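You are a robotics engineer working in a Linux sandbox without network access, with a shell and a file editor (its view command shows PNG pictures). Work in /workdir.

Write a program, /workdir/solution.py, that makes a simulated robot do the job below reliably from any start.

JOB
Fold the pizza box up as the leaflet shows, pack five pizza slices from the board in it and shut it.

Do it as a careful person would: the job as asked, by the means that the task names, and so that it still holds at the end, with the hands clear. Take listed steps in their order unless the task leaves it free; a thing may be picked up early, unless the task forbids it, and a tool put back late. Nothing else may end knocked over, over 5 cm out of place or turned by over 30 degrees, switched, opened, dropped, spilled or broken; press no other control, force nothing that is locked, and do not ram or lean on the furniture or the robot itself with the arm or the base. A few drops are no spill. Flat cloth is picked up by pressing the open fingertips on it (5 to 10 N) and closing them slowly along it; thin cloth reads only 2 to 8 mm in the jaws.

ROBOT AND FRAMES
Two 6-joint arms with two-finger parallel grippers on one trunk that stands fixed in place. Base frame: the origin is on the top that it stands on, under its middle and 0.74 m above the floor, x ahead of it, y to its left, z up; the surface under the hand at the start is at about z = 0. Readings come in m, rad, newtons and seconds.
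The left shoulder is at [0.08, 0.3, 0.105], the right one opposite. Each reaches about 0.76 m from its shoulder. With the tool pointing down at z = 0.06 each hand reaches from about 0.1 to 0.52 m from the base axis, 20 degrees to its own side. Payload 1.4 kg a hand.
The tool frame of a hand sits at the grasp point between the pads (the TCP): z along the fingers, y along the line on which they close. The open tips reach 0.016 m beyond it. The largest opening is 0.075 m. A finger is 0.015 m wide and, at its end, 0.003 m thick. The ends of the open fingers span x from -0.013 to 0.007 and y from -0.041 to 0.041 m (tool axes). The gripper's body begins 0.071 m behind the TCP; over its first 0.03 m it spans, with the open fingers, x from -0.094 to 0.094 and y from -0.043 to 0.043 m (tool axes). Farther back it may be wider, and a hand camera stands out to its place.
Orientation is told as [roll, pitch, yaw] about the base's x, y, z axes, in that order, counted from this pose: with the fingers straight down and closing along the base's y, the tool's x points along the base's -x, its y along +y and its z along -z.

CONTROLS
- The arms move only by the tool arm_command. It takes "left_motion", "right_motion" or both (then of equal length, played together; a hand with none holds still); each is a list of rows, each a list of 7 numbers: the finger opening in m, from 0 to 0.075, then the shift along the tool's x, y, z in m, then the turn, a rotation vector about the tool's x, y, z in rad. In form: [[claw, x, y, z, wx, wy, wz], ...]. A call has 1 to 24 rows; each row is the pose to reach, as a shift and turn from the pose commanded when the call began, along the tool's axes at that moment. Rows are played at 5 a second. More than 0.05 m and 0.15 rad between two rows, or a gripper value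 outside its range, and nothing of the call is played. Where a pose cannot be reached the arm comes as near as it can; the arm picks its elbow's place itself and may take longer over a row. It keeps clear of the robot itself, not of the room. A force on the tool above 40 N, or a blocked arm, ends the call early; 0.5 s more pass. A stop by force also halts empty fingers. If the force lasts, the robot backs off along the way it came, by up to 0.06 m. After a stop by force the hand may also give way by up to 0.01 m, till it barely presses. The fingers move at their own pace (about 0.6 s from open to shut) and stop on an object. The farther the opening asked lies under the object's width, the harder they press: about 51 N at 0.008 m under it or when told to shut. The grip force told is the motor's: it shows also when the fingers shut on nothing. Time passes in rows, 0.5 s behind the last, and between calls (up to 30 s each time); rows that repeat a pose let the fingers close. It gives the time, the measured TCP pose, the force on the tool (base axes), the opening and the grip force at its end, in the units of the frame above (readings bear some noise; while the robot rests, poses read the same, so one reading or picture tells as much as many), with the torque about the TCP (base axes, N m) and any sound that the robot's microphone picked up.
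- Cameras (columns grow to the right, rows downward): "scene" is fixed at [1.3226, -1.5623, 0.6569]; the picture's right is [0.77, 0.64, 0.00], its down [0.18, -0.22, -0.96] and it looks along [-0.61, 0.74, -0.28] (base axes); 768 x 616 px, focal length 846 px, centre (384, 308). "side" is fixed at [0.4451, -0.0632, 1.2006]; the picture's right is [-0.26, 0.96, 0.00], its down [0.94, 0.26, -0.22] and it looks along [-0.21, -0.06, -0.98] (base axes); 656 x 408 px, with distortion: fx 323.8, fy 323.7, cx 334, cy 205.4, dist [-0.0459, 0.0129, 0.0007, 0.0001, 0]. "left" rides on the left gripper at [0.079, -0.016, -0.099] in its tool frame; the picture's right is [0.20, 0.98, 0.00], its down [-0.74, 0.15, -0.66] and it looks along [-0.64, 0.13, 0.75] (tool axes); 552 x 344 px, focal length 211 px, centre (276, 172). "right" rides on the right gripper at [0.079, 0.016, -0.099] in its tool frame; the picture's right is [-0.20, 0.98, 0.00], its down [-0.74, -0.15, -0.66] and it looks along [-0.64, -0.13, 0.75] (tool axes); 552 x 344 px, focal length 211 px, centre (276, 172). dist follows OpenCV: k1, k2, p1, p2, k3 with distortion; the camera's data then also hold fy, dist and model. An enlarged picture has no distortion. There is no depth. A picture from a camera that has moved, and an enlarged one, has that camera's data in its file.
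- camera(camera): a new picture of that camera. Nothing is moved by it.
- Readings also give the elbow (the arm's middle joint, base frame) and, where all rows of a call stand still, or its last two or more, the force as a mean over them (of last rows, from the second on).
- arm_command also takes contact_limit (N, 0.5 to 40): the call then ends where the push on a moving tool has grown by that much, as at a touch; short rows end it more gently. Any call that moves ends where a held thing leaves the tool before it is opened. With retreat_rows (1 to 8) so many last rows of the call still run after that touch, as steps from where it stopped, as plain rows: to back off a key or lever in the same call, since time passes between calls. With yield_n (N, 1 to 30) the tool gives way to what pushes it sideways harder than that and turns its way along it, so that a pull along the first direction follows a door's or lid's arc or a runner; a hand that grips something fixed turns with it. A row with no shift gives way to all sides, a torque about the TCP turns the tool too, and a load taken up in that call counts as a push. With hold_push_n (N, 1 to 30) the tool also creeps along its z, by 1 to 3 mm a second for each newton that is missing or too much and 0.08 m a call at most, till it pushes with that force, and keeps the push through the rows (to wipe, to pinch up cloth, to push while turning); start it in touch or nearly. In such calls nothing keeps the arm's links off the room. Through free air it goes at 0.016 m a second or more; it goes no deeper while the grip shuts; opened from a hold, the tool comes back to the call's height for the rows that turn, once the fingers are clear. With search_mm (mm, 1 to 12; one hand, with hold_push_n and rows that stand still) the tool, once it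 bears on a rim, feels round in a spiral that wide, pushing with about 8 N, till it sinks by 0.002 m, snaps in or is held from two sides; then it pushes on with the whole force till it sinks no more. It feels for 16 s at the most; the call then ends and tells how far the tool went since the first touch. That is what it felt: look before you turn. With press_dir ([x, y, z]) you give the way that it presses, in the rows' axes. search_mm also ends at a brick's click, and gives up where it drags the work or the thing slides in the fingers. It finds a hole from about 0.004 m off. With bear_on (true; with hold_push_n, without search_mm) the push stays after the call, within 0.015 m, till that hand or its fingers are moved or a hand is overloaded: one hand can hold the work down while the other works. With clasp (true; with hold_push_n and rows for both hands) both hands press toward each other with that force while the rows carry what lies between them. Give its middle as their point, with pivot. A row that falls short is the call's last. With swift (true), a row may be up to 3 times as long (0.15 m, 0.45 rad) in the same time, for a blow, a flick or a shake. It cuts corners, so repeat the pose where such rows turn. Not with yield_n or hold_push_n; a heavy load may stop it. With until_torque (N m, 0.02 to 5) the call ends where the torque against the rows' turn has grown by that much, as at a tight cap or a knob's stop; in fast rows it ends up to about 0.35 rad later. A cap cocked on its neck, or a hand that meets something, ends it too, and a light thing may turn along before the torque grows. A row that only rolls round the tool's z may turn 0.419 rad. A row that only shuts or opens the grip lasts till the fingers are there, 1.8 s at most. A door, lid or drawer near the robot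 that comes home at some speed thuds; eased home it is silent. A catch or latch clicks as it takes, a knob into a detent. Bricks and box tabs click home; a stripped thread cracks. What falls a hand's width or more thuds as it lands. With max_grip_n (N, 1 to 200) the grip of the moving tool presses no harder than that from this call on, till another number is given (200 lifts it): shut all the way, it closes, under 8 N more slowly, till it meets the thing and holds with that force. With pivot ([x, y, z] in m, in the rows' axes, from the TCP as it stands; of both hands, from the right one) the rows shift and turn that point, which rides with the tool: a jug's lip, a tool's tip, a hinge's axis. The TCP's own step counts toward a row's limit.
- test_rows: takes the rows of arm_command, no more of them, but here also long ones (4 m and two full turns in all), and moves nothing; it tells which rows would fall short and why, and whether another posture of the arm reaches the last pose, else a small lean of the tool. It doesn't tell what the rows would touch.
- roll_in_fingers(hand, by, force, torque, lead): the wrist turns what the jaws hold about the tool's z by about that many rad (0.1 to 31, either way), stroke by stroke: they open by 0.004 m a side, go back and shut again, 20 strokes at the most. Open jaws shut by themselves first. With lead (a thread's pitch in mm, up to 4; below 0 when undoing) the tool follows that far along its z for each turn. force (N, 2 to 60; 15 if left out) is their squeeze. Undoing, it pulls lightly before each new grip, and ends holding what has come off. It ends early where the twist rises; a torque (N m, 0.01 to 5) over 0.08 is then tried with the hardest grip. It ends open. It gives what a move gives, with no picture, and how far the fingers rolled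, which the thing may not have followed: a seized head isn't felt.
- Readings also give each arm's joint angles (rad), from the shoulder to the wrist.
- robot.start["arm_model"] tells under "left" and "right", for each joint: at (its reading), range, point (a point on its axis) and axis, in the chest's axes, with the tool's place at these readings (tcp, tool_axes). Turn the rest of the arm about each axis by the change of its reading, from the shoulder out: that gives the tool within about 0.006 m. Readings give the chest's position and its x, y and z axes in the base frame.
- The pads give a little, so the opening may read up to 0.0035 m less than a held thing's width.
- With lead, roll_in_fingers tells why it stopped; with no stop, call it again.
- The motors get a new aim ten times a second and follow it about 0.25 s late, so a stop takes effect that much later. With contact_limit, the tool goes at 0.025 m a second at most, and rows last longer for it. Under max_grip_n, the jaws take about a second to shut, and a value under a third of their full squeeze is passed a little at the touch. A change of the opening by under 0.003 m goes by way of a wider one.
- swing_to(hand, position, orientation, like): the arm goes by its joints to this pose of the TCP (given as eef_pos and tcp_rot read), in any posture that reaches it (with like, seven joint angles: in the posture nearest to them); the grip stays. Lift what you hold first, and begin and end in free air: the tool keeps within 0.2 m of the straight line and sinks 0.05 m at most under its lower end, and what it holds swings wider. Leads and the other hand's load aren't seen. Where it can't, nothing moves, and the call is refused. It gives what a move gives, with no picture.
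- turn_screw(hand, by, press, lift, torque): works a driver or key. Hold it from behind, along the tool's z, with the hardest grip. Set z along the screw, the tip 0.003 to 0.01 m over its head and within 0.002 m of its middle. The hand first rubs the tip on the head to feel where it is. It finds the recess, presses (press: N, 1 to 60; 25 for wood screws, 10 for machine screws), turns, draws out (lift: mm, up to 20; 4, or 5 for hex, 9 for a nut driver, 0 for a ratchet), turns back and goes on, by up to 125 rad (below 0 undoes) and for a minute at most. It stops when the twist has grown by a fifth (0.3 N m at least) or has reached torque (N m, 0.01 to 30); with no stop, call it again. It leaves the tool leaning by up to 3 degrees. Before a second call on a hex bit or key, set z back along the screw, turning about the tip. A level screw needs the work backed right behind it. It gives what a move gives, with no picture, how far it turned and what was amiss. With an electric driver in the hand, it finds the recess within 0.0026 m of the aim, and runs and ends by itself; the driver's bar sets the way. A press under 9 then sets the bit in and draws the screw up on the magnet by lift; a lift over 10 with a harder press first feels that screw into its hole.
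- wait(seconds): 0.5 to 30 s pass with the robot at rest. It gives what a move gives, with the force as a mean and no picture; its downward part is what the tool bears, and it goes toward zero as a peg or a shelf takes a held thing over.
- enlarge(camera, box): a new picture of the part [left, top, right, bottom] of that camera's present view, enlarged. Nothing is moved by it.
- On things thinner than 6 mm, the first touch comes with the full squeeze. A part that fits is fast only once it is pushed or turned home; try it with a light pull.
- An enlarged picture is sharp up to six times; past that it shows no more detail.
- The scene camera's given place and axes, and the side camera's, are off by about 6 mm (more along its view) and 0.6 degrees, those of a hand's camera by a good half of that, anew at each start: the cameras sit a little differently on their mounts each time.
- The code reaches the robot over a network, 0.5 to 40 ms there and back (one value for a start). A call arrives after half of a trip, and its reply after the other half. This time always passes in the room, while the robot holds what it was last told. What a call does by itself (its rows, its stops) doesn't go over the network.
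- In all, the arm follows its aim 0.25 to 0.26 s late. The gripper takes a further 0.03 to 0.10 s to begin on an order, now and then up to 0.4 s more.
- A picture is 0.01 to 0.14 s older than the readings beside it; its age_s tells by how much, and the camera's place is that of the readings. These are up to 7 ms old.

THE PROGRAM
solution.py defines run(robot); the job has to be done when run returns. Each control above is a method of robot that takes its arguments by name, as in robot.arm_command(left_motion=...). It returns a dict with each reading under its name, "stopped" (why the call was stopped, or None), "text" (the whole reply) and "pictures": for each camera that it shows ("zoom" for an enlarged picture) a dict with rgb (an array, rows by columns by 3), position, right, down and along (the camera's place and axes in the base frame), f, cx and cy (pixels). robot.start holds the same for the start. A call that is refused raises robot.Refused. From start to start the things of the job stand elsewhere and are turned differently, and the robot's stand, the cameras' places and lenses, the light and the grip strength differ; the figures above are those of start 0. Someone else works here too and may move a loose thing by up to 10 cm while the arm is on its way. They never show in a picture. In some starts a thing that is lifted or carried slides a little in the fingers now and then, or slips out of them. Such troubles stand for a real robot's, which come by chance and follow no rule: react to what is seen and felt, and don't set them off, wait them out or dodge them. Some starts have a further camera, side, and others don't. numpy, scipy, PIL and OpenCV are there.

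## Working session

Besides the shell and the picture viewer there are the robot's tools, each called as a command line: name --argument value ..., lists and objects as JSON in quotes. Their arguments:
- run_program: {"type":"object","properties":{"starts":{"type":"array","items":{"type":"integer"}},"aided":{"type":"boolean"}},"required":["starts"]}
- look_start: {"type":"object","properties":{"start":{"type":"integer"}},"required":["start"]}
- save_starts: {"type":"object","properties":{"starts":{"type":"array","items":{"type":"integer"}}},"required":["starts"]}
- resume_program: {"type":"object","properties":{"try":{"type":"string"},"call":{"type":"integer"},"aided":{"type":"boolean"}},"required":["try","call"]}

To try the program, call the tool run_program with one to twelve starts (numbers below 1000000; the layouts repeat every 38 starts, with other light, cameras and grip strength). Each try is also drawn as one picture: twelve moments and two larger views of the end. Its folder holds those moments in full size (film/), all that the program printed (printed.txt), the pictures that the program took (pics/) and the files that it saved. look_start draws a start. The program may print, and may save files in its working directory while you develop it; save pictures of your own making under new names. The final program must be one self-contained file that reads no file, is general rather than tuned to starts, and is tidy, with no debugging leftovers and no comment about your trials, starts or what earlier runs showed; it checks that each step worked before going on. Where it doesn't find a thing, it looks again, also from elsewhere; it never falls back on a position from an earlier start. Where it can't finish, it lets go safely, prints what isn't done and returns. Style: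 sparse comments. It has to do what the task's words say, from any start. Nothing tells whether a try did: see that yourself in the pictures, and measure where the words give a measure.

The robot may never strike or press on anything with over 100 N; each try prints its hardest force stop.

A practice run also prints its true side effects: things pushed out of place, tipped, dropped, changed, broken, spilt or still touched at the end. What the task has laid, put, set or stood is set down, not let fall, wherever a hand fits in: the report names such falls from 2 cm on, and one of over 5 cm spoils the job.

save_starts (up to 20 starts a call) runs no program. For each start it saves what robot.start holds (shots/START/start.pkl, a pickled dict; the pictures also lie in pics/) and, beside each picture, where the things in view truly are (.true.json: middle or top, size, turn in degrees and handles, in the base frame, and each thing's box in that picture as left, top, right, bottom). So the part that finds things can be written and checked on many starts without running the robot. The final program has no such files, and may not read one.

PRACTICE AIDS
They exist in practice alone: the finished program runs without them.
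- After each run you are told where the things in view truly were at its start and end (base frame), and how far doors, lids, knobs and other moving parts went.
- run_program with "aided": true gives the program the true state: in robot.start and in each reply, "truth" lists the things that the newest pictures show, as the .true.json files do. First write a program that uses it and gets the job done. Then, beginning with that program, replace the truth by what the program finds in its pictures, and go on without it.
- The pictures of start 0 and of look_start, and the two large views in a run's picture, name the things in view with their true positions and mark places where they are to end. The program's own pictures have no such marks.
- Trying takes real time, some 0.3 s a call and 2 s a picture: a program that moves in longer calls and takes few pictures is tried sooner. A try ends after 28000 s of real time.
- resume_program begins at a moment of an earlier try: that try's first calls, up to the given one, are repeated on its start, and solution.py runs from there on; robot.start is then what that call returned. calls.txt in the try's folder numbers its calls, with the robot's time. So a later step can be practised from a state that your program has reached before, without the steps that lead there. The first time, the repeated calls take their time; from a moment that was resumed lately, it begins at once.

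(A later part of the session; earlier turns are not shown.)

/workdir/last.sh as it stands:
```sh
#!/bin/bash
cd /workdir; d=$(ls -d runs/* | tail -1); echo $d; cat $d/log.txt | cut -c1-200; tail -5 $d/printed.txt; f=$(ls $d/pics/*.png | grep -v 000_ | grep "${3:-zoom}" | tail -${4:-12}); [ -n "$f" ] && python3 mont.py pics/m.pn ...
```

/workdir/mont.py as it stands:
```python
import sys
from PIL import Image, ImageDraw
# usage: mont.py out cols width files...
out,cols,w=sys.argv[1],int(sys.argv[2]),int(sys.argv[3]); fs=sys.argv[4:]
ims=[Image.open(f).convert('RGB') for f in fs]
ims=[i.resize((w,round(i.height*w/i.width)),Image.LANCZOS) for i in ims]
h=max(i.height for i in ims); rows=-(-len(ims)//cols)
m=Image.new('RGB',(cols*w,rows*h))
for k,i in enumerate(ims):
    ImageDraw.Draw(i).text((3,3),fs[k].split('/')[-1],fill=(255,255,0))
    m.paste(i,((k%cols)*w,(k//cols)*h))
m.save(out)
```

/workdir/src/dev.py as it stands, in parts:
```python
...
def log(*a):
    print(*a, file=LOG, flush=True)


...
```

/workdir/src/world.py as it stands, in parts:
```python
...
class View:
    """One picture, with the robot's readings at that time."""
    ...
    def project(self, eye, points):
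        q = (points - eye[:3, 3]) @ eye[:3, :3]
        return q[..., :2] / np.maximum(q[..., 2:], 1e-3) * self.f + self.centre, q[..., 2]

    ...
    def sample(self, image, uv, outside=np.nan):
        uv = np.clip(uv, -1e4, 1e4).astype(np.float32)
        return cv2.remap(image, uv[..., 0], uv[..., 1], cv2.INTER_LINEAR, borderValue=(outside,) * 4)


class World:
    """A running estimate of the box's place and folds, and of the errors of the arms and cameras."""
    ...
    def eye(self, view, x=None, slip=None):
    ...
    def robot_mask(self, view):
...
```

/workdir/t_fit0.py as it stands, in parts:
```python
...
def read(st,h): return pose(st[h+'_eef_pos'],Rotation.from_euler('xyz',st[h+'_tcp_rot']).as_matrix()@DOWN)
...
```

run_program --starts '[1]' --aided true

```text
start 1: the program crashed; ended at 249 s after 132 calls; force stops 1, the hardest at 44 N; side effects: pizza box inner is still touched; picture: runs/030_start1/film.png
truly, at the start (base frame, m): pizza box middle [0.298, -0.133, 0.002], turned 91.0 degrees; pizza slice middle [0.358, 0.288, 0.022], turned 102.0 degrees; pizza box inside top [0.297, -0.133, 0.003], turned 91.0 degrees; pizza slice middle [0.39, 0.138, 0.022], turned 103.0 degrees; pizza slice middle [0.227, 0.217, 0.022], turned 104.0 degrees; pizza slice middle [0.241, 0.136, 0.022], turned 97.0 degrees; pizza slice middle [0.377, 0.214, 0.022], turned 99.0 degrees; pizza box left front ear middle [0.405, -0.283, 0.002], turned to -0.0 degrees (shut 90.0, open 0.0); pizza box left side middle [0.3, -0.284, 0.002], turned to 0.0 degrees (shut 90.0, open 0.0); board middle [0.303, 0.199, 0.006], turned 101.0 degrees; pizza box front wall middle [0.402, -0.132, 0.002], turned to -0.0 degrees (shut 90.0, open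 0.0); pizza box wall top middle [0.43, -0.132, 0.002], turned to -0.0 degrees (shut 90.0, open 0.0); pizza box inner wall middle [0.457, -0.132, 0.002], turned to -0.0 degrees (shut 90.0, open 0.0); pizza box left back ear middle [0.197, -0.285, 0.002], turned to 0.0 degrees (shut 90.0, open 0.0); pizza box back wall middle [0.195, -0.134, 0.002], turned to -0.0 degrees (shut 90.0, open 0.0); pizza box right front ear middle [0.402, 0.019, 0.002], turned to -0.0 degrees (shut 90.0, open 0.0)
truly, at the end (base frame, m): pizza box middle [0.262, -0.162, 0.002], turned -172.0 degrees; pizza slice middle [0.358, 0.288, 0.022], turned 102.0 degrees; pizza box inside top [0.262, -0.163, 0.003], turned -172.0 degrees; pizza slice middle [0.39, 0.138, 0.022], turned 103.0 degrees; pizza slice middle [0.227, 0.217, 0.022], turned 104.0 degrees; pizza slice middle [0.241, 0.136, 0.022], turned 97.0 degrees; pizza slice middle [0.377, 0.214, 0.022], turned 99.0 degrees; pizza box inner wall middle [0.239, -0.004, 0.002], turned to 0.1 degrees (shut 90.0, open 0.0); pizza box left back ear middle [0.379, -0.228, 0.032], turned to 75.8 degrees (shut 90.0, open 0.0); pizza box wall top middle [0.243, -0.031, 0.002], turned to -0.1 degrees (shut 90.0, open 0.0); pizza box front wall middle [0.247, -0.059, 0.002], turned to -0.0 degrees (shut 90.0, open 0.0); pizza box left front ear middle [0.355, -0.059, 0.032], turned to 65.1 degrees (shut 90.0, open 0.0); pizza box left side middle [0.393, -0.143, 0.025], turned to 75.4 degrees (shut 90.0, open 0.0); pizza box back wall middle [0.276, -0.264, 0.002], turned to 0.0 degrees (shut 90.0, open 0.0); pizza box left lid wing middle [0.43, -0.345, 0.002], turned to 0.1 degrees (shut 90.0, open 0.0); pizza box lid middle [0.29, -0.362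, 0.002], turned to -0.0 degrees (shut 90.0, open 0.0)
truly, parts that move: pizza box left front ear turns from 90 (shut) to 0 (open) degrees: -0 at the start, -0.1 to 125 on the way, 65.1 at the end; pizza box left side turns from 90 (shut) to 0 (open) degrees: 0 at the start, 0 to 133.3 on the way, 75.4 at the end; pizza box front wall turns from 90 (shut) to 0 (open) degrees: -0 at the start, -0.1 to 0.3 on the way, -0 at the end; pizza box wall top turns from 90 (shut) to 0 (open) degrees: -0 at the start, -0.4 to -0 on the way, -0.1 at the end; pizza box inner wall turns from 90 (shut) to 0 (open) degrees: -0 at the start, -0 to 0.5 on the way, 0.1 at the end; pizza box left back ear turns from 90 (shut) to 0 (open) degrees: 0 at the start, -0.2 to 143.9 on the way, 75.8 at the end; pizza box back wall turns from 90 (shut) to 0 (open) degrees: -0 at the start, -0.1 to 0.2 on the way, 0 at the end; pizza box right front ear turns from 90 (shut) to 0 (open) degrees: -0 at the start, -5.4 to -0 on the way, -0.1 at the end
Traceback (most recent call last):
  File "solution.py", line 1643, in run
    work(g, ('pry', 'inner'))
    ~~~~^^^^^^^^^^^^^^^^^^^^^
  File "solution.py", line 1581, in work
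    g.perform(*choice)
    ~~~~~~~~~^^^^^^^^^
  File "solution.py", line 1222, in perform
    self.take_hold(other(hand), *hold, job.hold == 'wall')
    ~~~~~~~~~~~~~~^^^^^^^^^^^^^^^^^^^^^^^^^^^^^^^^^^^^^^^^
  File "solution.py", line 1216, in take_hold
    self.move(hand, Step(shifted(T, 0.005 * Z), 0), Step(T, 0, -18 * Z), pace=0.012, rest=1)
    ~~~~~~~~~^^^^^^^^^^^^^^^^^^^^^^^^^^^^^^^^^^^^^^^^^^^^^^^^^^^^^^^^^^^^^^^^^^^^^^^^^^^^^^^
  File "solution.py", line 821, in move
    raise Snag(reply['stopped'] or 'out of reach')
<run_path>.Snag: stopped in row 8 (left hand): the force on the tool passed its limit at 44 N (the readings are from after the stop); the commanded pose is now the measured one
```

```bash
cd /workdir; ./last.sh | cut -c1-130
```

```text
runs/030_start1
cal right 0.82 [ 305.6 -133.1    0.8] [ 0.  -0.8 -0.3]
cal right 0.74 [ 307.6 -129.3    0.8] [ 1.6 -0.7  0.3]
cal right 0.83 [ 307.7 -130.1    1. ] [ 2.  -0.3  0.5]
cal right 0.67 [ 307.4 -129.6    0.7] [ 1.3 -0.3  0.7]
cal right 0.72 [ 307.9 -129.6    1.1] [ 1.9  0.4 -0.5]
cal left 0.87 [ 304.5 -128.6    1.3] [0.6 0.7 0.6]
cal left 0.8 [ 302.9 -129.9    1.5] [-2.3  0.9  1.7]
cal left 0.78 [ 301.7 -129.1    1.5] [-3.3  0.4  2. ]
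cal left 0.91 [ 301.6 -129.1    1.6] [-3.  -0.4  3.3]
cal left 0.83 [ 301.2 -129.1    1.7] [-2.6  0.5  2. ]
# ('pry', 'side+') right cost 0.0 call 35 t=59 cpu 0.1
  r tip=-39,147,-0 w=75 e=0,0,0 F=1,0,9 g=0 box=298,-133,2 1 t0 
  r tip=-39,146,-1 w=62 e=1,-0,-0 F=-2,-2,17 g=11 
  r tip=-39,124,15 w=42 e=-2,-0,-1 F=-0,5,17 g=0 box=298,-136,2 0 t0 side+=24
  r tip=-34,166,64 w=75 e=4,-1,1 F=-1,-1,-0 g=0 box=299,-136,2 0 t0 
   fit 0.72 err [3.5 5.2] 1.6
# ('lever', 'side+') right cost 0.0 call 44 t=74 cpu 0.1
  r tip=-39,142,2 w=75 e=0,0,0 F=0,3,8 g=0 
  r tip=-39,139,0 w=67 e=0,0,-0 F=2,2,19 g=5 box=299,-135,2 0 t0 
  r tip=-39,120,17 w=48 e=0,0,-1 F=-2,4,19 g=9 side+=86
  r tip=-40,157,64 w=75 e=1,-0,0 F=-2,-3,-1 g=0 box=299,-136,2 0 t0 side+=41
   fit 0.78 err [3.9 5.6] 1.6
# ('lever', 'side+') right cost 0.0 call 52 t=85 cpu 0.1
  r tip=-39,136,1 w=75 e=0,0,0 F=0,2,9 g=0 
  r tip=-40,130,0 w=58 e=-0,0,0 F=1,-1,20 g=3 box=299,-135,2 1 t0 side+=49
  r tip=-40,104,5 w=15 e=-1,0,-1 F=-0,2,18 g=7 box=299,-134,2 1 t0 ear+=-5 heel+=-5 side+=139
  r tip=-34,168,63 w=75 e=4,-1,1 F=-1,-2,0 g=0 box=299,-135,2 1 t0 ear+=-0 heel+=-0 side+=68
   fit 0.75 err [4.2 5.4] 0.7
# ('pry', 'side-') right cost 0.0 call 60 t=96 cpu 0.0
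  r tip=-38,-148,0 w=75 e=0,0,0 F=1,1,12 g=0 
  r tip=-38,-147,-1 w=63 e=-1,-0,0 F=2,-2,17 g=11 box=299,-137,2 1 t0 
  r tip=-37,-117,7 w=21 e=4,-1,-2 F=-4,-4,11 g=0 side-=5
  r tip=-36,-159,61 w=74 e=-2,-1,-1 F=-1,1,-1 g=0 box=299,-136,2 1 t0 
   fit 0.56 err [2.4 4.9] 1.0
# ('pry', 'side-') right cost 0.0 call 68 t=109 cpu 0.0
  r tip=-37,-148,0 w=74 e=0,0,0 F=-1,0,9 g=0 
  r tip=-37,-148,-0 w=61 e=-1,-1,-0 F=1,-4,18 g=0 box=299,-138,2 1 t0 
  r tip=-36,-129,19 w=50 e=0,-0,0 F=-2,-8,16 g=4 box=298,-135,2 2 t0 side-=65
  r tip=-35,-158,61 w=75 e=-2,-1,-2 F=-0,-1,-1 g=0 box=297,-130,2 2 t0 side-=30
   fit 0.53 err [2.4 5.6] 0.8
# ('lever', 'side-') right cost 0.0 call 76 t=121 cpu 0.0
  r tip=-37,-140,2 w=75 e=0,0,0 F=0,-1,4 g=0 
  r tip=-37,-138,1 w=66 e=-1,-1,0 F=2,-3,19 g=5 box=297,-131,2 2 t0 
  r tip=-37,-112,12 w=34 e=1,-1,1 F=0,-0,21 g=0 side-=115
  r tip=-35,-158,61 w=75 e=-2,-1,-2 F=0,-1,-2 g=0 box=297,-132,2 2 t0 side-=57
   fit 0.55 err [2.2 5.9] 0.9
# ('overfold', 'side-') right cost 0.0 call 84 t=132 cpu 0.0
  r tip=-42,-144,9 w=45 e=-0,0,0 F=-0,-0,1 g=0 
  r tip=-40,-127,10 w=2 e=0,0,1 F=-2,-1,-1 g=28 box=296,-130,2 2 t0 side-=89
  r tip=-41,-119,6 w=2 e=1,1,0 F=-2,-1,0 g=55 box=294,-127,2 3 t0 side-=133
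  r tip=-34,-135,60 w=30 e=-0,-1,-0 F=0,0,-1 g=0 box=301,-140,2 0 t0 side-=75
   fit 0.58 err [2.8 4.9] 1.1
# ('turn', 'heel+') left cost 0.2 call 91 t=145 cpu 2.0
  l tip=-110,139,28 w=44 e=0,-0,0 F=-1,1,1 g=0 
  l tip=-110,130,29 w=10 e=0,-0,0 F=-0,2,-1 g=0 heel+=8 side+=74
  l tip=-48,109,31 w=2 e=0,0,-1 F=1,-2,2 g=34 heel+=144 side+=86
  l tip=-78,93,64 w=40 e=-1,-0,0 F=1,0,-1 g=0 heel+=76 side+=68
   fit 0.85 err [1.  3.6] 0.9
# ('turn', 'ear-') right cost 0.8 call 101 t=170 cpu 1.1
  r tip=111,-135,31 w=44 e=-0,0,-0 F=0,1,1 g=0 
  r tip=110,-131,29 w=4 e=-0,-0,0 F=1,0,0 g=2 side-=80
  r tip=60,-101,33 w=2 e=-1,-1,-0 F=3,1,4 g=35 ear-=125 side-=87
  r tip=92,-96,65 w=40 e=-0,-1,0 F=-1,-1,-1 g=0 ear-=65 side-=75
   fit 0.73 err [2.2 3.4] 0.9
# drag right [ 263.2 -156.6  100.9] cpu 5.5
   fit 0.82 err [2. 4.] 1.5
# ('turn', 'heel-') right cost 0.2 call 119 t=212 cpu 1.1
  r tip=-114,-134,30 w=44 e=-0,0,-0 F=0,-0,2 g=0 box=261,-158,2 -262 t0 
  r tip=-113,-131,28 w=10 e=-0,-0,-0 F=3,1,-0 g=0 heel-=3 side-=79
  r tip=-48,-109,29 w=2 e=-0,-0,1 F=4,1,-1 g=34 box=261,-157,2 -262 t0 heel-=144 side-=86
  r tip=-80,-98,64 w=40 e=0,-1,-1 F=0,-1,-1 g=0 heel-=76 side-=75
   fit 0.61 err [1.9 3.2] 1.6
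# ('turn', 'ear+') right cost 0.7 call 129 t=240 cpu 0.8
   stopped: stopped in row 8 (left hand): the force on the tool passed its limit at 44 N (the readings are from after the 
   TEXT stops so far: 1, the hardest at 44 N
   TEXT stopped in row 8 (left hand): the force on the tool passed its limit at 44 N (the readings are from after the stop); the c
SNAG stopped in row 8 (left hand): the force on the tool passed its limit at 44 N (the readings are from after the stop); the comm
    self.move(hand, Step(shifted(T, 0.005 * Z), 0), Step(T, 0, -18 * Z), pace=0.012, rest=1)
    ~~~~~~~~~^^^^^^^^^^^^^^^^^^^^^^^^^^^^^^^^^^^^^^^^^^^^^^^^^^^^^^^^^^^^^^^^^^^^^^^^^^^^^^^
  File "solution.py", line 821, in move
    raise Snag(reply['stopped'] or 'out of reach')
<run_path>.Snag: stopped in row 8 (left hand): the force on the tool passed its limit at 44 N (the readings are from after the sto
```

View /workdir/pics/all_scene0.png

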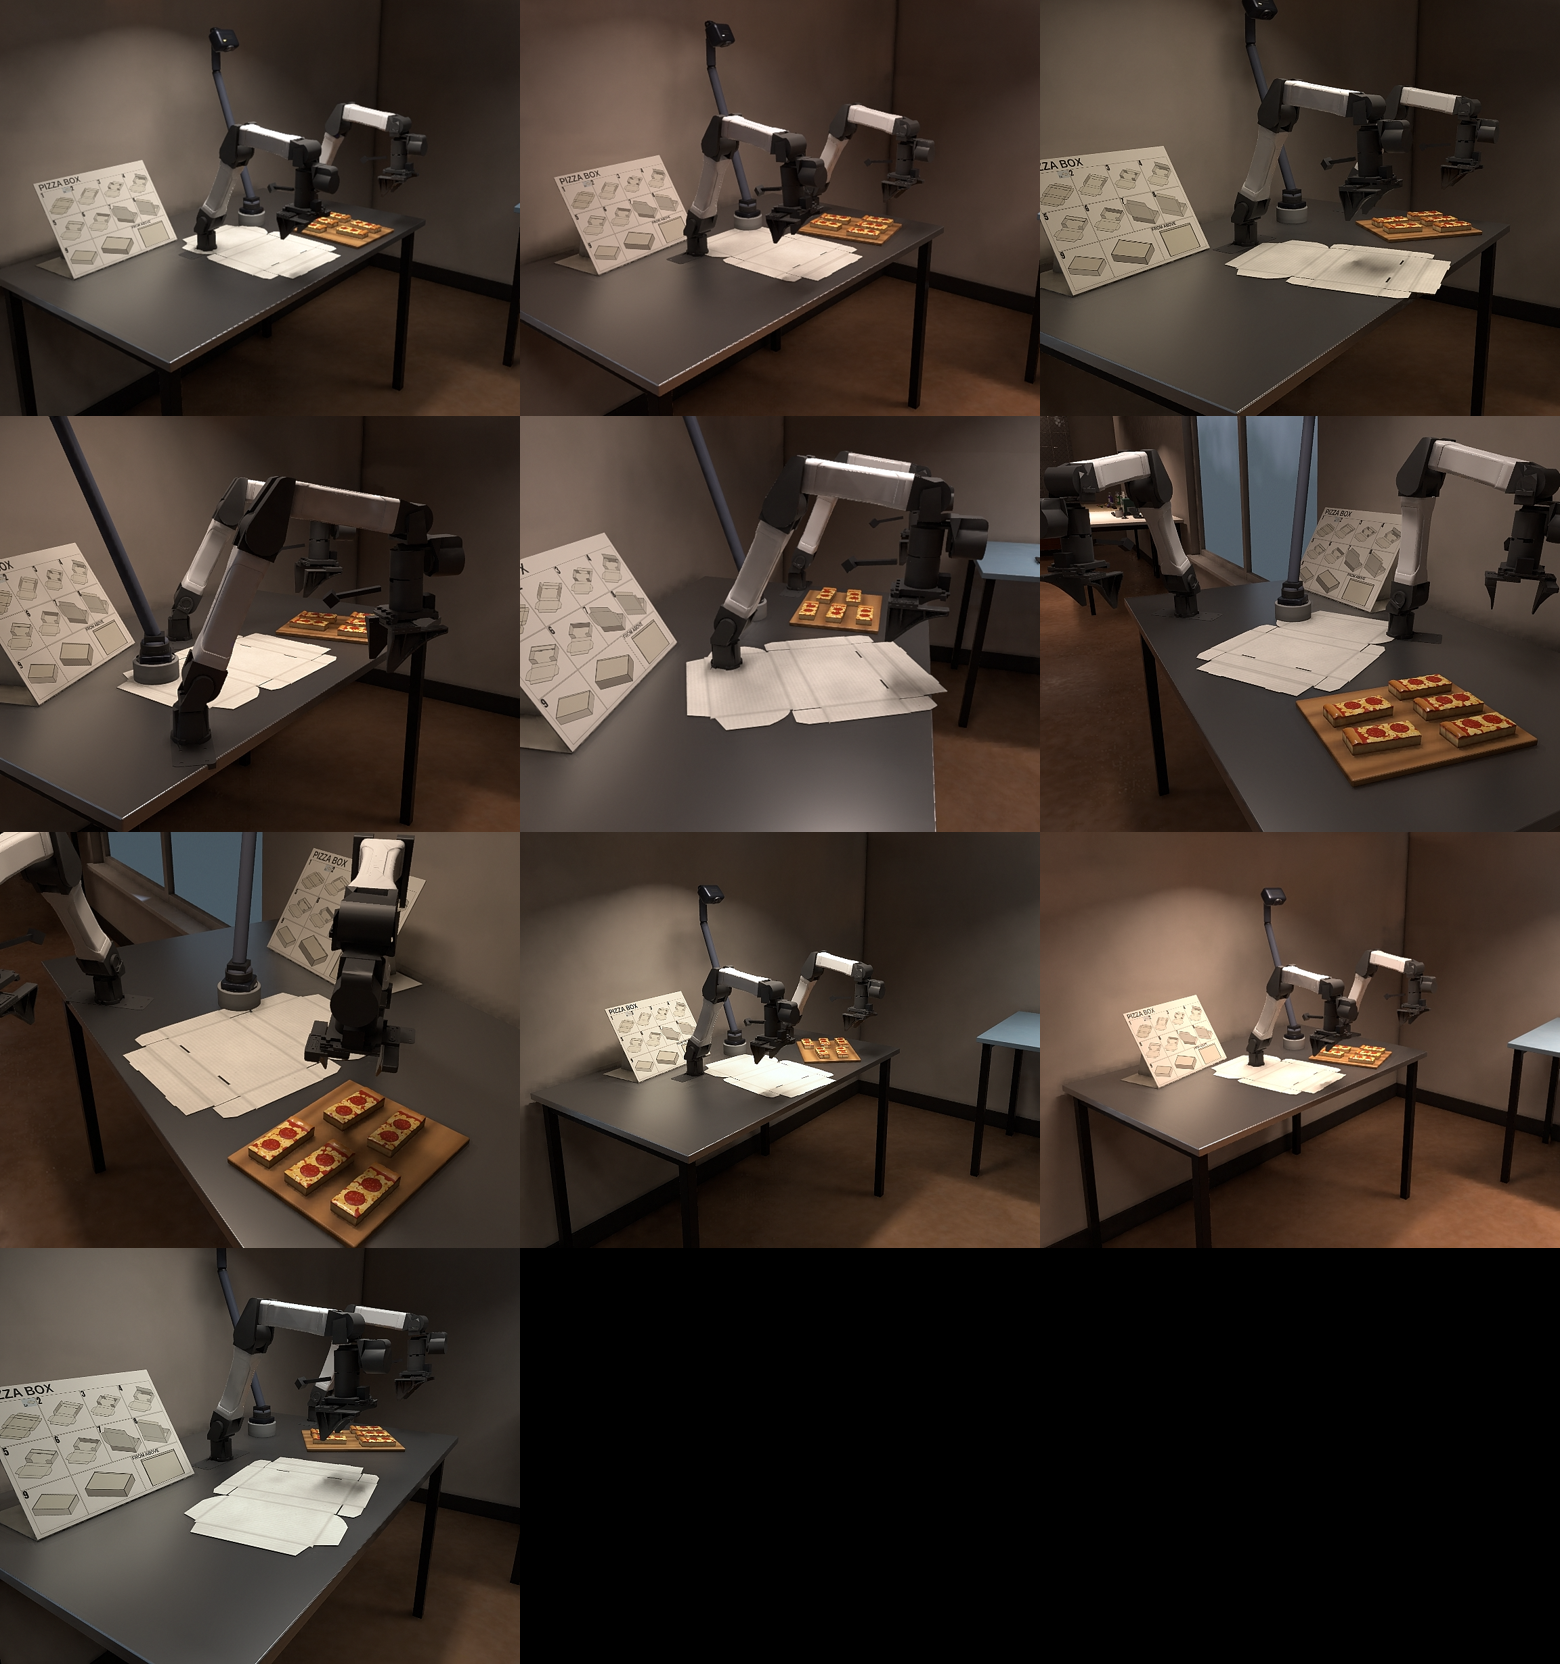

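```bash
cd /workdir; cat t_top.py; python3 - <<'E'
import pickle,numpy as np
for n in range(20):
    s=pickle.load(open(f'shots/{n}/start.pkl','rb'))
    p=s['pictures']['scene']; a=np.array(p['along']); c=np.array(p['position'])
    hit=c-a*c[2]/a[2]
    q=s['pictures'].get('side')
    print(n,c.round(2),hit.round(2),round(p['f']),p['rgb'].shape,'side',None if q is None else (np.round(q['position'],2),round(q['f'])), np.round(s['left_eef_pos'],2),np.round(s['right_eef_pos'],2))
E
```

```text
import pickle, json, sys
from solution import *
def top(view, eye, z=0.0, x0=-0.45, x1=0.85, y0=-0.95, y1=0.85, res=0.004):
    xs=np.arange(x1,x0,-res); ys=np.arange(y1,y0,-res)
    P=np.stack([*np.meshgrid(xs,ys,indexing='ij'),np.full((len(xs),len(ys)),z)],-1)
    uv,d=view.project(eye,P)
    return view.sample(view.rgb,uv,0)
tiles=[]
for n in range(20):
    s=pickle.load(open(f'shots/{n}/start.pkl','rb'))
    v=View('side',s['pictures']['side'],s)
    im=np.ascontiguousarray(top(v,v.told,res=0.005))
    im=(255*(im/255.)**0.7).astype(np.uint8)
    px=lambda x,y:(int((0.85-y)/0.005),int((0.85-x)/0.005))
    for y in (0.3,-0.3):
        cv2.circle(im,px(0.06,y),4,(0,255,0),-1); cv2.circle(im,px(0.06,y),int(0.5/0.005),(0,255,0),1)
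    cv2.putText(im,str(n),(5,20),0,0.7,(255,255,0),2)
    tiles.append(im)
m=np.vstack([np.hstack(tiles[i:i+4]) for i in range(0,20,4)])
cv2.imwrite('pics/tops.png',m[...,::-1]); print(m.shape)
0 [ 1.32 -1.56  0.66] [-0.1   0.16  0.  ] 846 (616, 768, 3) side (array([ 0.45, -0.06,  1.2 ]), 324) [0.4  0.3  0.13] [ 0.4  -0.3   0.13]
1 [ 1.31 -1.45  0.61] [-0.05  0.26  0.  ] 846 (616, 768, 3) side (array([ 0.6 , -0.02,  1.11]), 428) [0.4  0.3  0.12] [ 0.4  -0.3   0.13]
2 [ 1.04 -1.45  0.41] [-0.08  0.14  0.  ] 846 (616, 768, 3) side (array([ 0.54, -0.31,  1.23]), 421) [0.4  0.3  0.12] [ 0.4  -0.3   0.13]
3 [ 0.03 -1.2   0.45] [0.3  0.41 0.  ] 833 (616, 768, 3) side (array([ 0.33, -0.01,  1.15]), 440) [0.4  0.3  0.12] [ 0.4  -0.3   0.12]
4 [ 0.42 -1.08  0.44] [ 0.1  -0.03  0.  ] 642 (616, 768, 3) side (array([ 0.56, -0.34,  1.46]), 531) [0.4  0.3  0.13] [ 0.4  -0.3   0.13]
5 [1.18 0.42 0.39] [0.01 0.04 0.  ] 699 (616, 768, 3) side (array([ 0.3 , -0.25,  1.16]), 426) [0.16 0.54 0.13] [ 0.4  -0.3   0.13]
6 [1.16 0.34 0.59] [0.16 0.1  0.  ] 846 (616, 768, 3) side (array([ 0.35, -0.22,  1.16]), 459) [0.4  0.3  0.12] [ 0.4  -0.3   0.13]
7 [ 1.6  -1.76  0.73] [0.02 0.26 0.  ] 846 (616, 768, 3) side (array([0.5 , 0.15, 1.14]), 325) [0.4  0.3  0.12] [ 0.4  -0.3   0.13]
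8 [ 1.68 -1.87  0.75] [-0.08  0.13  0.  ] 846 (616, 768, 3) side (array([ 0.52, -0.45,  1.13]), 446) [0.4  0.3  0.13] [ 0.4  -0.3   0.13]
9 [ 0.81 -1.2   0.38] [ 0.12 -0.19  0.  ] 619 (616, 768, 3) side (array([ 0.71, -0.14,  1.18]), 460) [0.4  0.3  0.13] [ 0.4  -0.3   0.13]
10 [2.03 0.13 0.72] [-0.01  0.07  0.  ] 846 (616, 768, 3) side (array([ 0.28, -0.27,  1.17]), 488) [0.4  0.3  0.13] [ 0.4  -0.3   0.11]
11 [0.67 0.95 0.51] [0.13 0.18 0.  ] 739 (616, 768, 3) side (array([0.43, 0.04, 1.1 ]), 471) [0.07 0.57 0.14] [ 0.4  -0.3   0.13]
12 [ 0.36 -1.3   0.59] [ 0.22 -0.23  0.  ] 696 (616, 768, 3) side (array([ 0.56, -0.35,  1.26]), 424) [0.4  0.3  0.13] [ 0.4  -0.3   0.13]
13 [ 1.22 -1.16  0.7 ] [ 0.18 -0.12  0.  ] 786 (616, 768, 3) side (array([ 0.89, -0.24,  1.45]), 531) [0.4  0.3  0.13] [ 0.4  -0.3   0.13]
14 [0.46 1.06 0.57] [0.25 0.18 0.  ] 772 (616, 768, 3) side (array([0.67, 0.04, 1.45]), 531) [0.4  0.3  0.11] [ 0.4  -0.3   0.13]
15 [ 1.34 -1.52  0.71] [-0.01  0.02  0.  ] 846 (616, 768, 3) side (array([0.45, 0.16, 1.1 ]), 312) [0.4  0.3  0.12] [ 0.4  -0.3   0.13]
16 [1.51 0.44 0.62] [0.04 0.06 0.  ] 846 (616, 768, 3) side (array([ 0.36, -0.25,  1.12]), 458) [0.16 0.54 0.13] [ 0.4  -0.3   0.13]
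17 [ 1.14 -1.33  0.42] [-0.08  0.12  0.  ] 781 (616, 768, 3) side (array([ 0.52, -0.44,  1.18]), 453) [0.4  0.3  0.12] [ 0.4  -0.3   0.13]
18 [1.21 0.51 0.36] [-0.    0.02  0.  ] 744 (616, 768, 3) side (array([ 0.69, -0.17,  1.45]), 531) [0.17 0.53 0.13] [ 0.4  -0.3   0.13]
19 [ 1.4  -1.09  0.59] [ 0.02 -0.1   0.  ] 773 (616, 768, 3) side (array([ 0.6 , -0.13,  1.2 ]), 483) [0.4  0.3  0.12] [ 0.42 -0.3   0.13]
```

```bash
cd /workdir; cat > base.py <<'E'
import pickle, sys, json, glob, time, os
for f in 'geom kin card body world space rig ops site plan jobs'.split() + os.environ.get('MORE', '').split():
    exec(compile(open(f'/workdir/src/{f}.py').read(), f, 'exec'))
np.set_printoptions(suppress=True, precision=1, linewidth=200)
def shot(n): return pickle.load(open(f'/workdir/shots/{n}/start.pkl', 'rb'))
def things(n):
    T = {}; sl = {}
    for f in glob.glob(f'/workdir/shots/{n}/pics/*.true.json'):
        for t in json.load(open(f))['things']:
            T[t['name']] = t
            if t['name'] == 'pizza slice': sl[tuple(t['centre'])] = t
    return T, list(sl.values())
def sheet(tiles, cols, name):
    while len(tiles) % cols: tiles.append(tiles[0] * 0)
    cv2.imwrite(name, np.vstack([np.hstack(tiles[i:i + cols]) for i in range(0, len(tiles), cols)])[..., ::-1])
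E
cat > t_tab.py <<'E'
exec(open('base.py').read())
res=0.008
xs=np.arange(1.0,-0.6,-res); ys=np.arange(0.95,-1.15,-res)
P=np.stack([*np.meshgrid(xs,ys,indexing='ij'),np.zeros((len(xs),len(ys)))],-1)
tiles=[]
for n in range(20):
    s=shot(n); w=World(s)
    v=View('scene',s['pictures']['scene'],s)
    uv,d=v.project(w.eye(v),P)
    rgb=cv2.GaussianBlur(v.rgb.astype(np.float32),(0,0),1.5)
    top=v.sample(rgb,uv); top[d<0.1]=np.nan
    hid=v.sample(w.robot_mask(v),uv,1)>0
    warm=np.log((top[...,0]+3)/(top[...,2]+3))
    im=cv2.applyColorMap(np.clip((np.nan_to_num(warm)+0.2)*250,0,255).astype(np.uint8),cv2.COLORMAP_TURBO)[...,::-1].copy()
    im[hid|np.isnan(warm)]=0
    cv2.putText(im,str(n),(5,20),0,0.7,(255,255,255),2)
    tiles.append(im)
sheet(tiles,5,'pics/m.png')
E
python3 t_tab.py
```

```text
(no output)
```

View /workdir/pics/m.png

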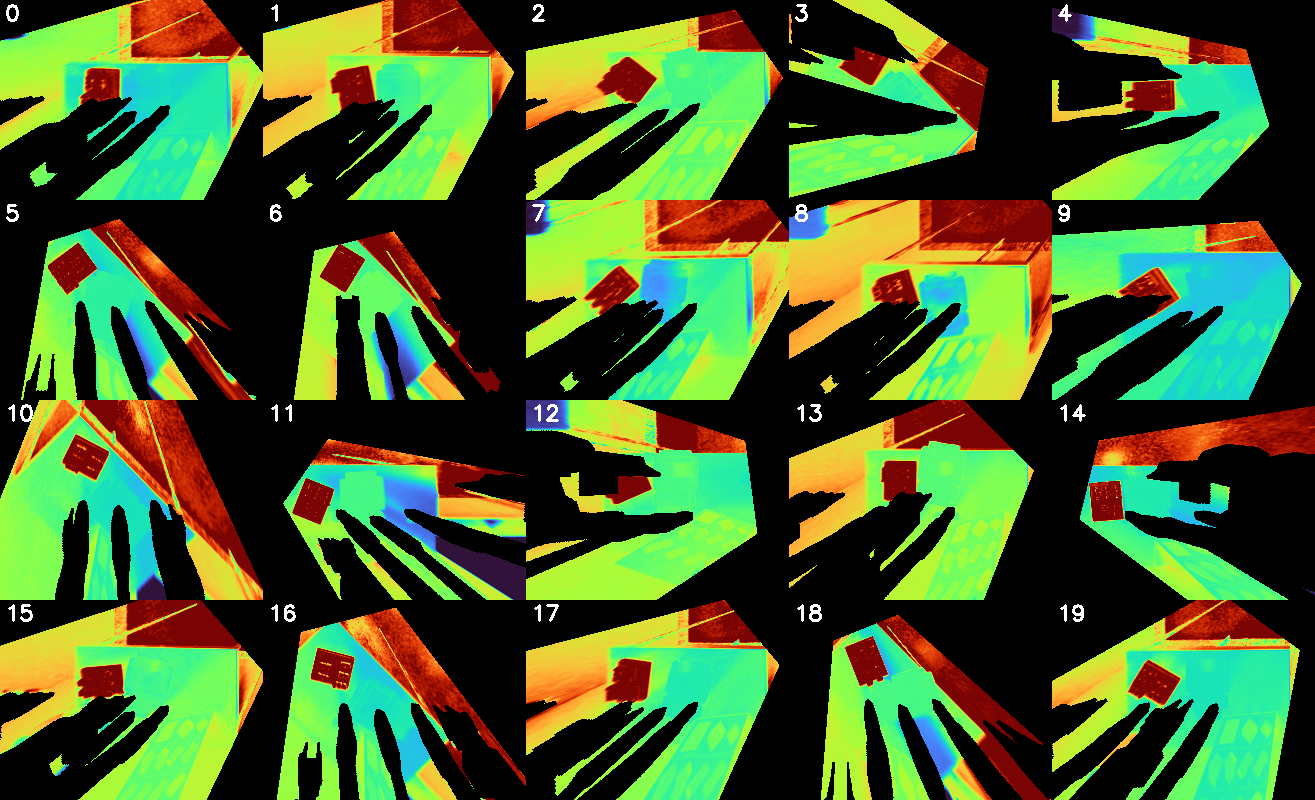

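```bash
cd /workdir; ls; wc -l src/*.py; cat build.sh last.sh base.py; cat src/geom.py src/card.py
```

```text
__pycache__
base.py
build.sh
fake.py
last.sh
log.txt
mont.py
old
pics
runs
shots
solution.py
src
start0
t_err.py
t_fit0.py
t_fit1.py
t_k.py
t_kin.py
t_map.py
t_map2.py
t_rect.py
t_tab.py
t_top.py
   31 src/body.py
   82 src/card.py
   10 src/dbg.py
  201 src/dev.py
   19 src/e17.py
   82 src/geom.py
   59 src/jobs.py
   96 src/kin.py
  145 src/ops.py
  322 src/plan.py
  146 src/rig.py
   33 src/site.py
  102 src/space.py
  321 src/world.py
 1649 total
#!/bin/bash
cd /workdir; : > solution.py; for f in geom kin card body world space rig ops site plan jobs "$@"; do cat src/$f.py >> solution.py; done; python3 -m py_compile solution.py
#!/bin/bash
cd /workdir; d=$(ls -d runs/* | tail -1); echo $d; cat $d/log.txt | cut -c1-200; tail -5 $d/printed.txt; f=$(ls $d/pics/*.png | grep -v 000_ | grep "${3:-zoom}" | tail -${4:-12}); [ -n "$f" ] && python3 mont.py pics/m.png ${1:-3} ${2:-480} $f
import pickle, sys, json, glob, time, os
for f in 'geom kin card body world space rig ops site plan jobs'.split() + os.environ.get('MORE', '').split():
    exec(compile(open(f'/workdir/src/{f}.py').read(), f, 'exec'))
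np.set_printoptions(suppress=True, precision=1, linewidth=200)
def shot(n): return pickle.load(open(f'/workdir/shots/{n}/start.pkl', 'rb'))
def things(n):
    T = {}; sl = {}
    for f in glob.glob(f'/workdir/shots/{n}/pics/*.true.json'):
        for t in json.load(open(f))['things']:
            T[t['name']] = t
            if t['name'] == 'pizza slice': sl[tuple(t['centre'])] = t
    return T, list(sl.values())
def sheet(tiles, cols, name):
    while len(tiles) % cols: tiles.append(tiles[0] * 0)
    cv2.imwrite(name, np.vstack([np.hstack(tiles[i:i + cols]) for i in range(0, len(tiles), cols)])[..., ::-1])
import functools
import itertools
import math

import cv2
import numpy as np
from scipy import linalg, ndimage, optimize, sparse, spatial
from scipy.sparse import csgraph
from scipy.spatial.transform import Rotation

X, Y, Z = np.eye(3)
DOWN = np.diag([-1.0, 1.0, -1.0])
rad, deg = math.radians, math.degrees


def vec(*a):
    return np.array(a, float)


def unit(v):
    return v / np.linalg.norm(v)


def turn(axis, angle):
    return Rotation.from_rotvec(np.asarray(axis, float) * angle).as_matrix()


def rotvec(R):
    return Rotation.from_matrix(R).as_rotvec()


def pose(p=(0, 0, 0), R=None):
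    T = np.eye(4)
    T[:3, 3] = p
    if R is not None:
        T[:3, :3] = R
    return T


def inv(T):
    return pose(-T[:3, :3].T @ T[:3, 3], T[:3, :3].T)


def apply(T, p):
    p = np.asarray(p, float)
    return p @ np.swapaxes(T[..., :3, :3], -1, -2) + (T[..., :3, 3] if p.ndim == 1 else T[..., None, :3, 3])


def about(point, axis, angle):
    R = turn(axis, angle)
    return pose(point - R @ point, R)


def shifted(T, d):
    return pose(T[:3, 3] + d, T[:3, :3])


def blend(A, B, s):
    w = rotvec(B[:3, :3] @ A[:3, :3].T)
    return pose(A[:3, 3] + s * (B[:3, 3] - A[:3, 3]), turn(w, s) @ A[:3, :3])


def gap(A, B):
    return np.linalg.norm(A[:3, 3] - B[:3, 3]), np.linalg.norm(rotvec(B[:3, :3] @ A[:3, :3].T))


def wrap(a):
    return (a + math.pi) % (2 * math.pi) - math.pi


def flat_pose(x, y, yaw):
    return pose((x, y, 0), turn(Z, yaw))


def yaw_of(T):
    return math.atan2(T[1, 0], T[0, 0])


def axes(z, y):
    z = unit(np.asarray(z, float))
    y = unit(y - (y @ z) * z)
    return np.column_stack([np.cross(y, z), y, z])


# The blank in its own frame, in mm: x runs from the lid to the front wall, y across, z up.
THICK = 0.003


def _mirror(half):
    return half + [(x, -y) for x, y in reversed(half)]


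def _panels():
    rows = [
        ('base', None, (0, 0), Z, _mirror([(-79, 126.5), (79, 126.5)])),
        ('front', 'base', (79, 0), -Y, _mirror([(79, 127.9), (128.1, 127.9)])),
        ('rim', 'front', (128.1, 0), -Y, _mirror([(128.1, 123.7), (134.8, 123.7)])),
        ('inner', 'rim', (134.8, 0), -Y, _mirror([(134.8, 123.7), (181.8, 120.5), (181.8, 87.3), (184.9, 85.3),
                                                  (184.9, 54.7), (181.8, 52.7)])),
        ('back', 'base', (-79, 0), Y, _mirror([(-128.2, 126.7), (-79, 126.7)])),
        ('lid', 'back', (-128.2, 0), Y, _mirror([(-276.2, 122.5), (-128.2, 122.5)])),
        ('flap', 'lid', (-276.2, 0), Y, _mirror([(-317.5, 104.5), (-276.2, 116.5)])),
    ]
    for s, t in ((1, '+'), (-1, '-')):
        for name, parent, (x, y), axis, outline in [
            ('side', 'base', (0, 126.5), s * X, [(-76.4, 126.5), (-76.4, 175.7), (76.4, 175.7), (76.4, 126.5)]),
            ('ear', 'side' + t, (75.8, 0), -Y, [(75.8, 130.6), (75.8, 173.9), (115.4, 173.9), (135.5, 163.9), (135.5, 130.6)]),
            ('heel', 'side' + t, (-75.8, 0), Y, [(-132.2, 130.6), (-132.2, 163.9), (-112.4, 173.9), (-75.8, 173.9), (-75.8, 130.6)]),
            ('wing', 'lid', (0, 122.2), s * X, [(-269.5, 122.2), (-260, 163.3), (-180, 163.3), (-162.3, 154.6), (-145.8, 141.7),
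                                                (-136, 130.5), (-134.3, 122.2)]),
        ]:
            rows.append((name + t, parent, (x, s * y), axis, [(a, s * b) for a, b in outline][::s]))
    return {name: dict(parent=parent, point=vec(x / 1000, y / 1000, THICK / 2), axis=axis, outline=np.array(outline) / 1000)
            for name, parent, (x, y), axis, outline in rows}


PANELS = _panels()
NAMES = list(PANELS)
FOLDS = NAMES[1:]
SLOTS = [np.array([(70, 51.8 * s), (74.8, 51.8 * s), (74.8, 88.6 * s), (70, 88.6 * s)])[::s] / 1000 for s in (1, -1)]


def panel_frames(folds):
    """Where each panel's flat coordinates lie in the box frame, for these fold angles (rad)."""
    out = {'base': np.eye(4)}
    for name in FOLDS:
        p = PANELS[name]
        out[name] = out[p['parent']] @ about(p['point'], p['axis'], folds.get(name, 0.0))
    return out


def inside(outline, xy):
    a, b = outline, np.roll(outline, -1, 0)
    x, y = xy[:, :1], xy[:, 1:2]
    rise = np.where(b[:, 1] == a[:, 1], 1e-12, b[:, 1] - a[:, 1])
    cross = ((a[:, 1] > y) != (b[:, 1] > y)) & (x < a[:, 0] + (y - a[:, 1]) * (b[:, 0] - a[:, 0]) / rise)
    return cross.sum(1) % 2 == 1


def _edge_marks(step=0.005):
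    """Points along all cuts and creases: panel, place, outward normal, and the fold that a crease belongs to."""
    marks = []
    for i, (name, p) in enumerate(PANELS.items()):
        others = [n for n in FOLDS if n == name or PANELS[n]['parent'] == name]
        for outline in [p['outline']] + (SLOTS if name == 'base' else []):
            for a, b in zip(outline, np.roll(outline, -1, 0)):
                length = np.linalg.norm(b - a)
                normal = vec(a[1] - b[1], b[0] - a[0]) / length
                n = round(length / step)
                for k in range(n):
                    m = a + (b - a) * (k + 0.5) / n
                    fold = -1
                    for o in others:
                        q = PANELS[o]
                        near = abs(np.cross(q['axis'], vec(*m, 0) - q['point'])[2]) < 0.001
                        partner = PANELS[q['parent'] if o == name else o]['outline']
                        if near and inside(partner, (m + 0.0015 * normal)[None])[0]:
                            fold = FOLDS.index(o)
                    marks.append((i, *m, *normal, fold))
    marks = np.array(marks)
    return marks[:, 0].astype(int), marks[:, 1:3], marks[:, 3:5], marks[:, 5].astype(int)


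MARK_PANEL, MARK_XY, MARK_NORMAL, MARK_FOLD = _edge_marks()
```

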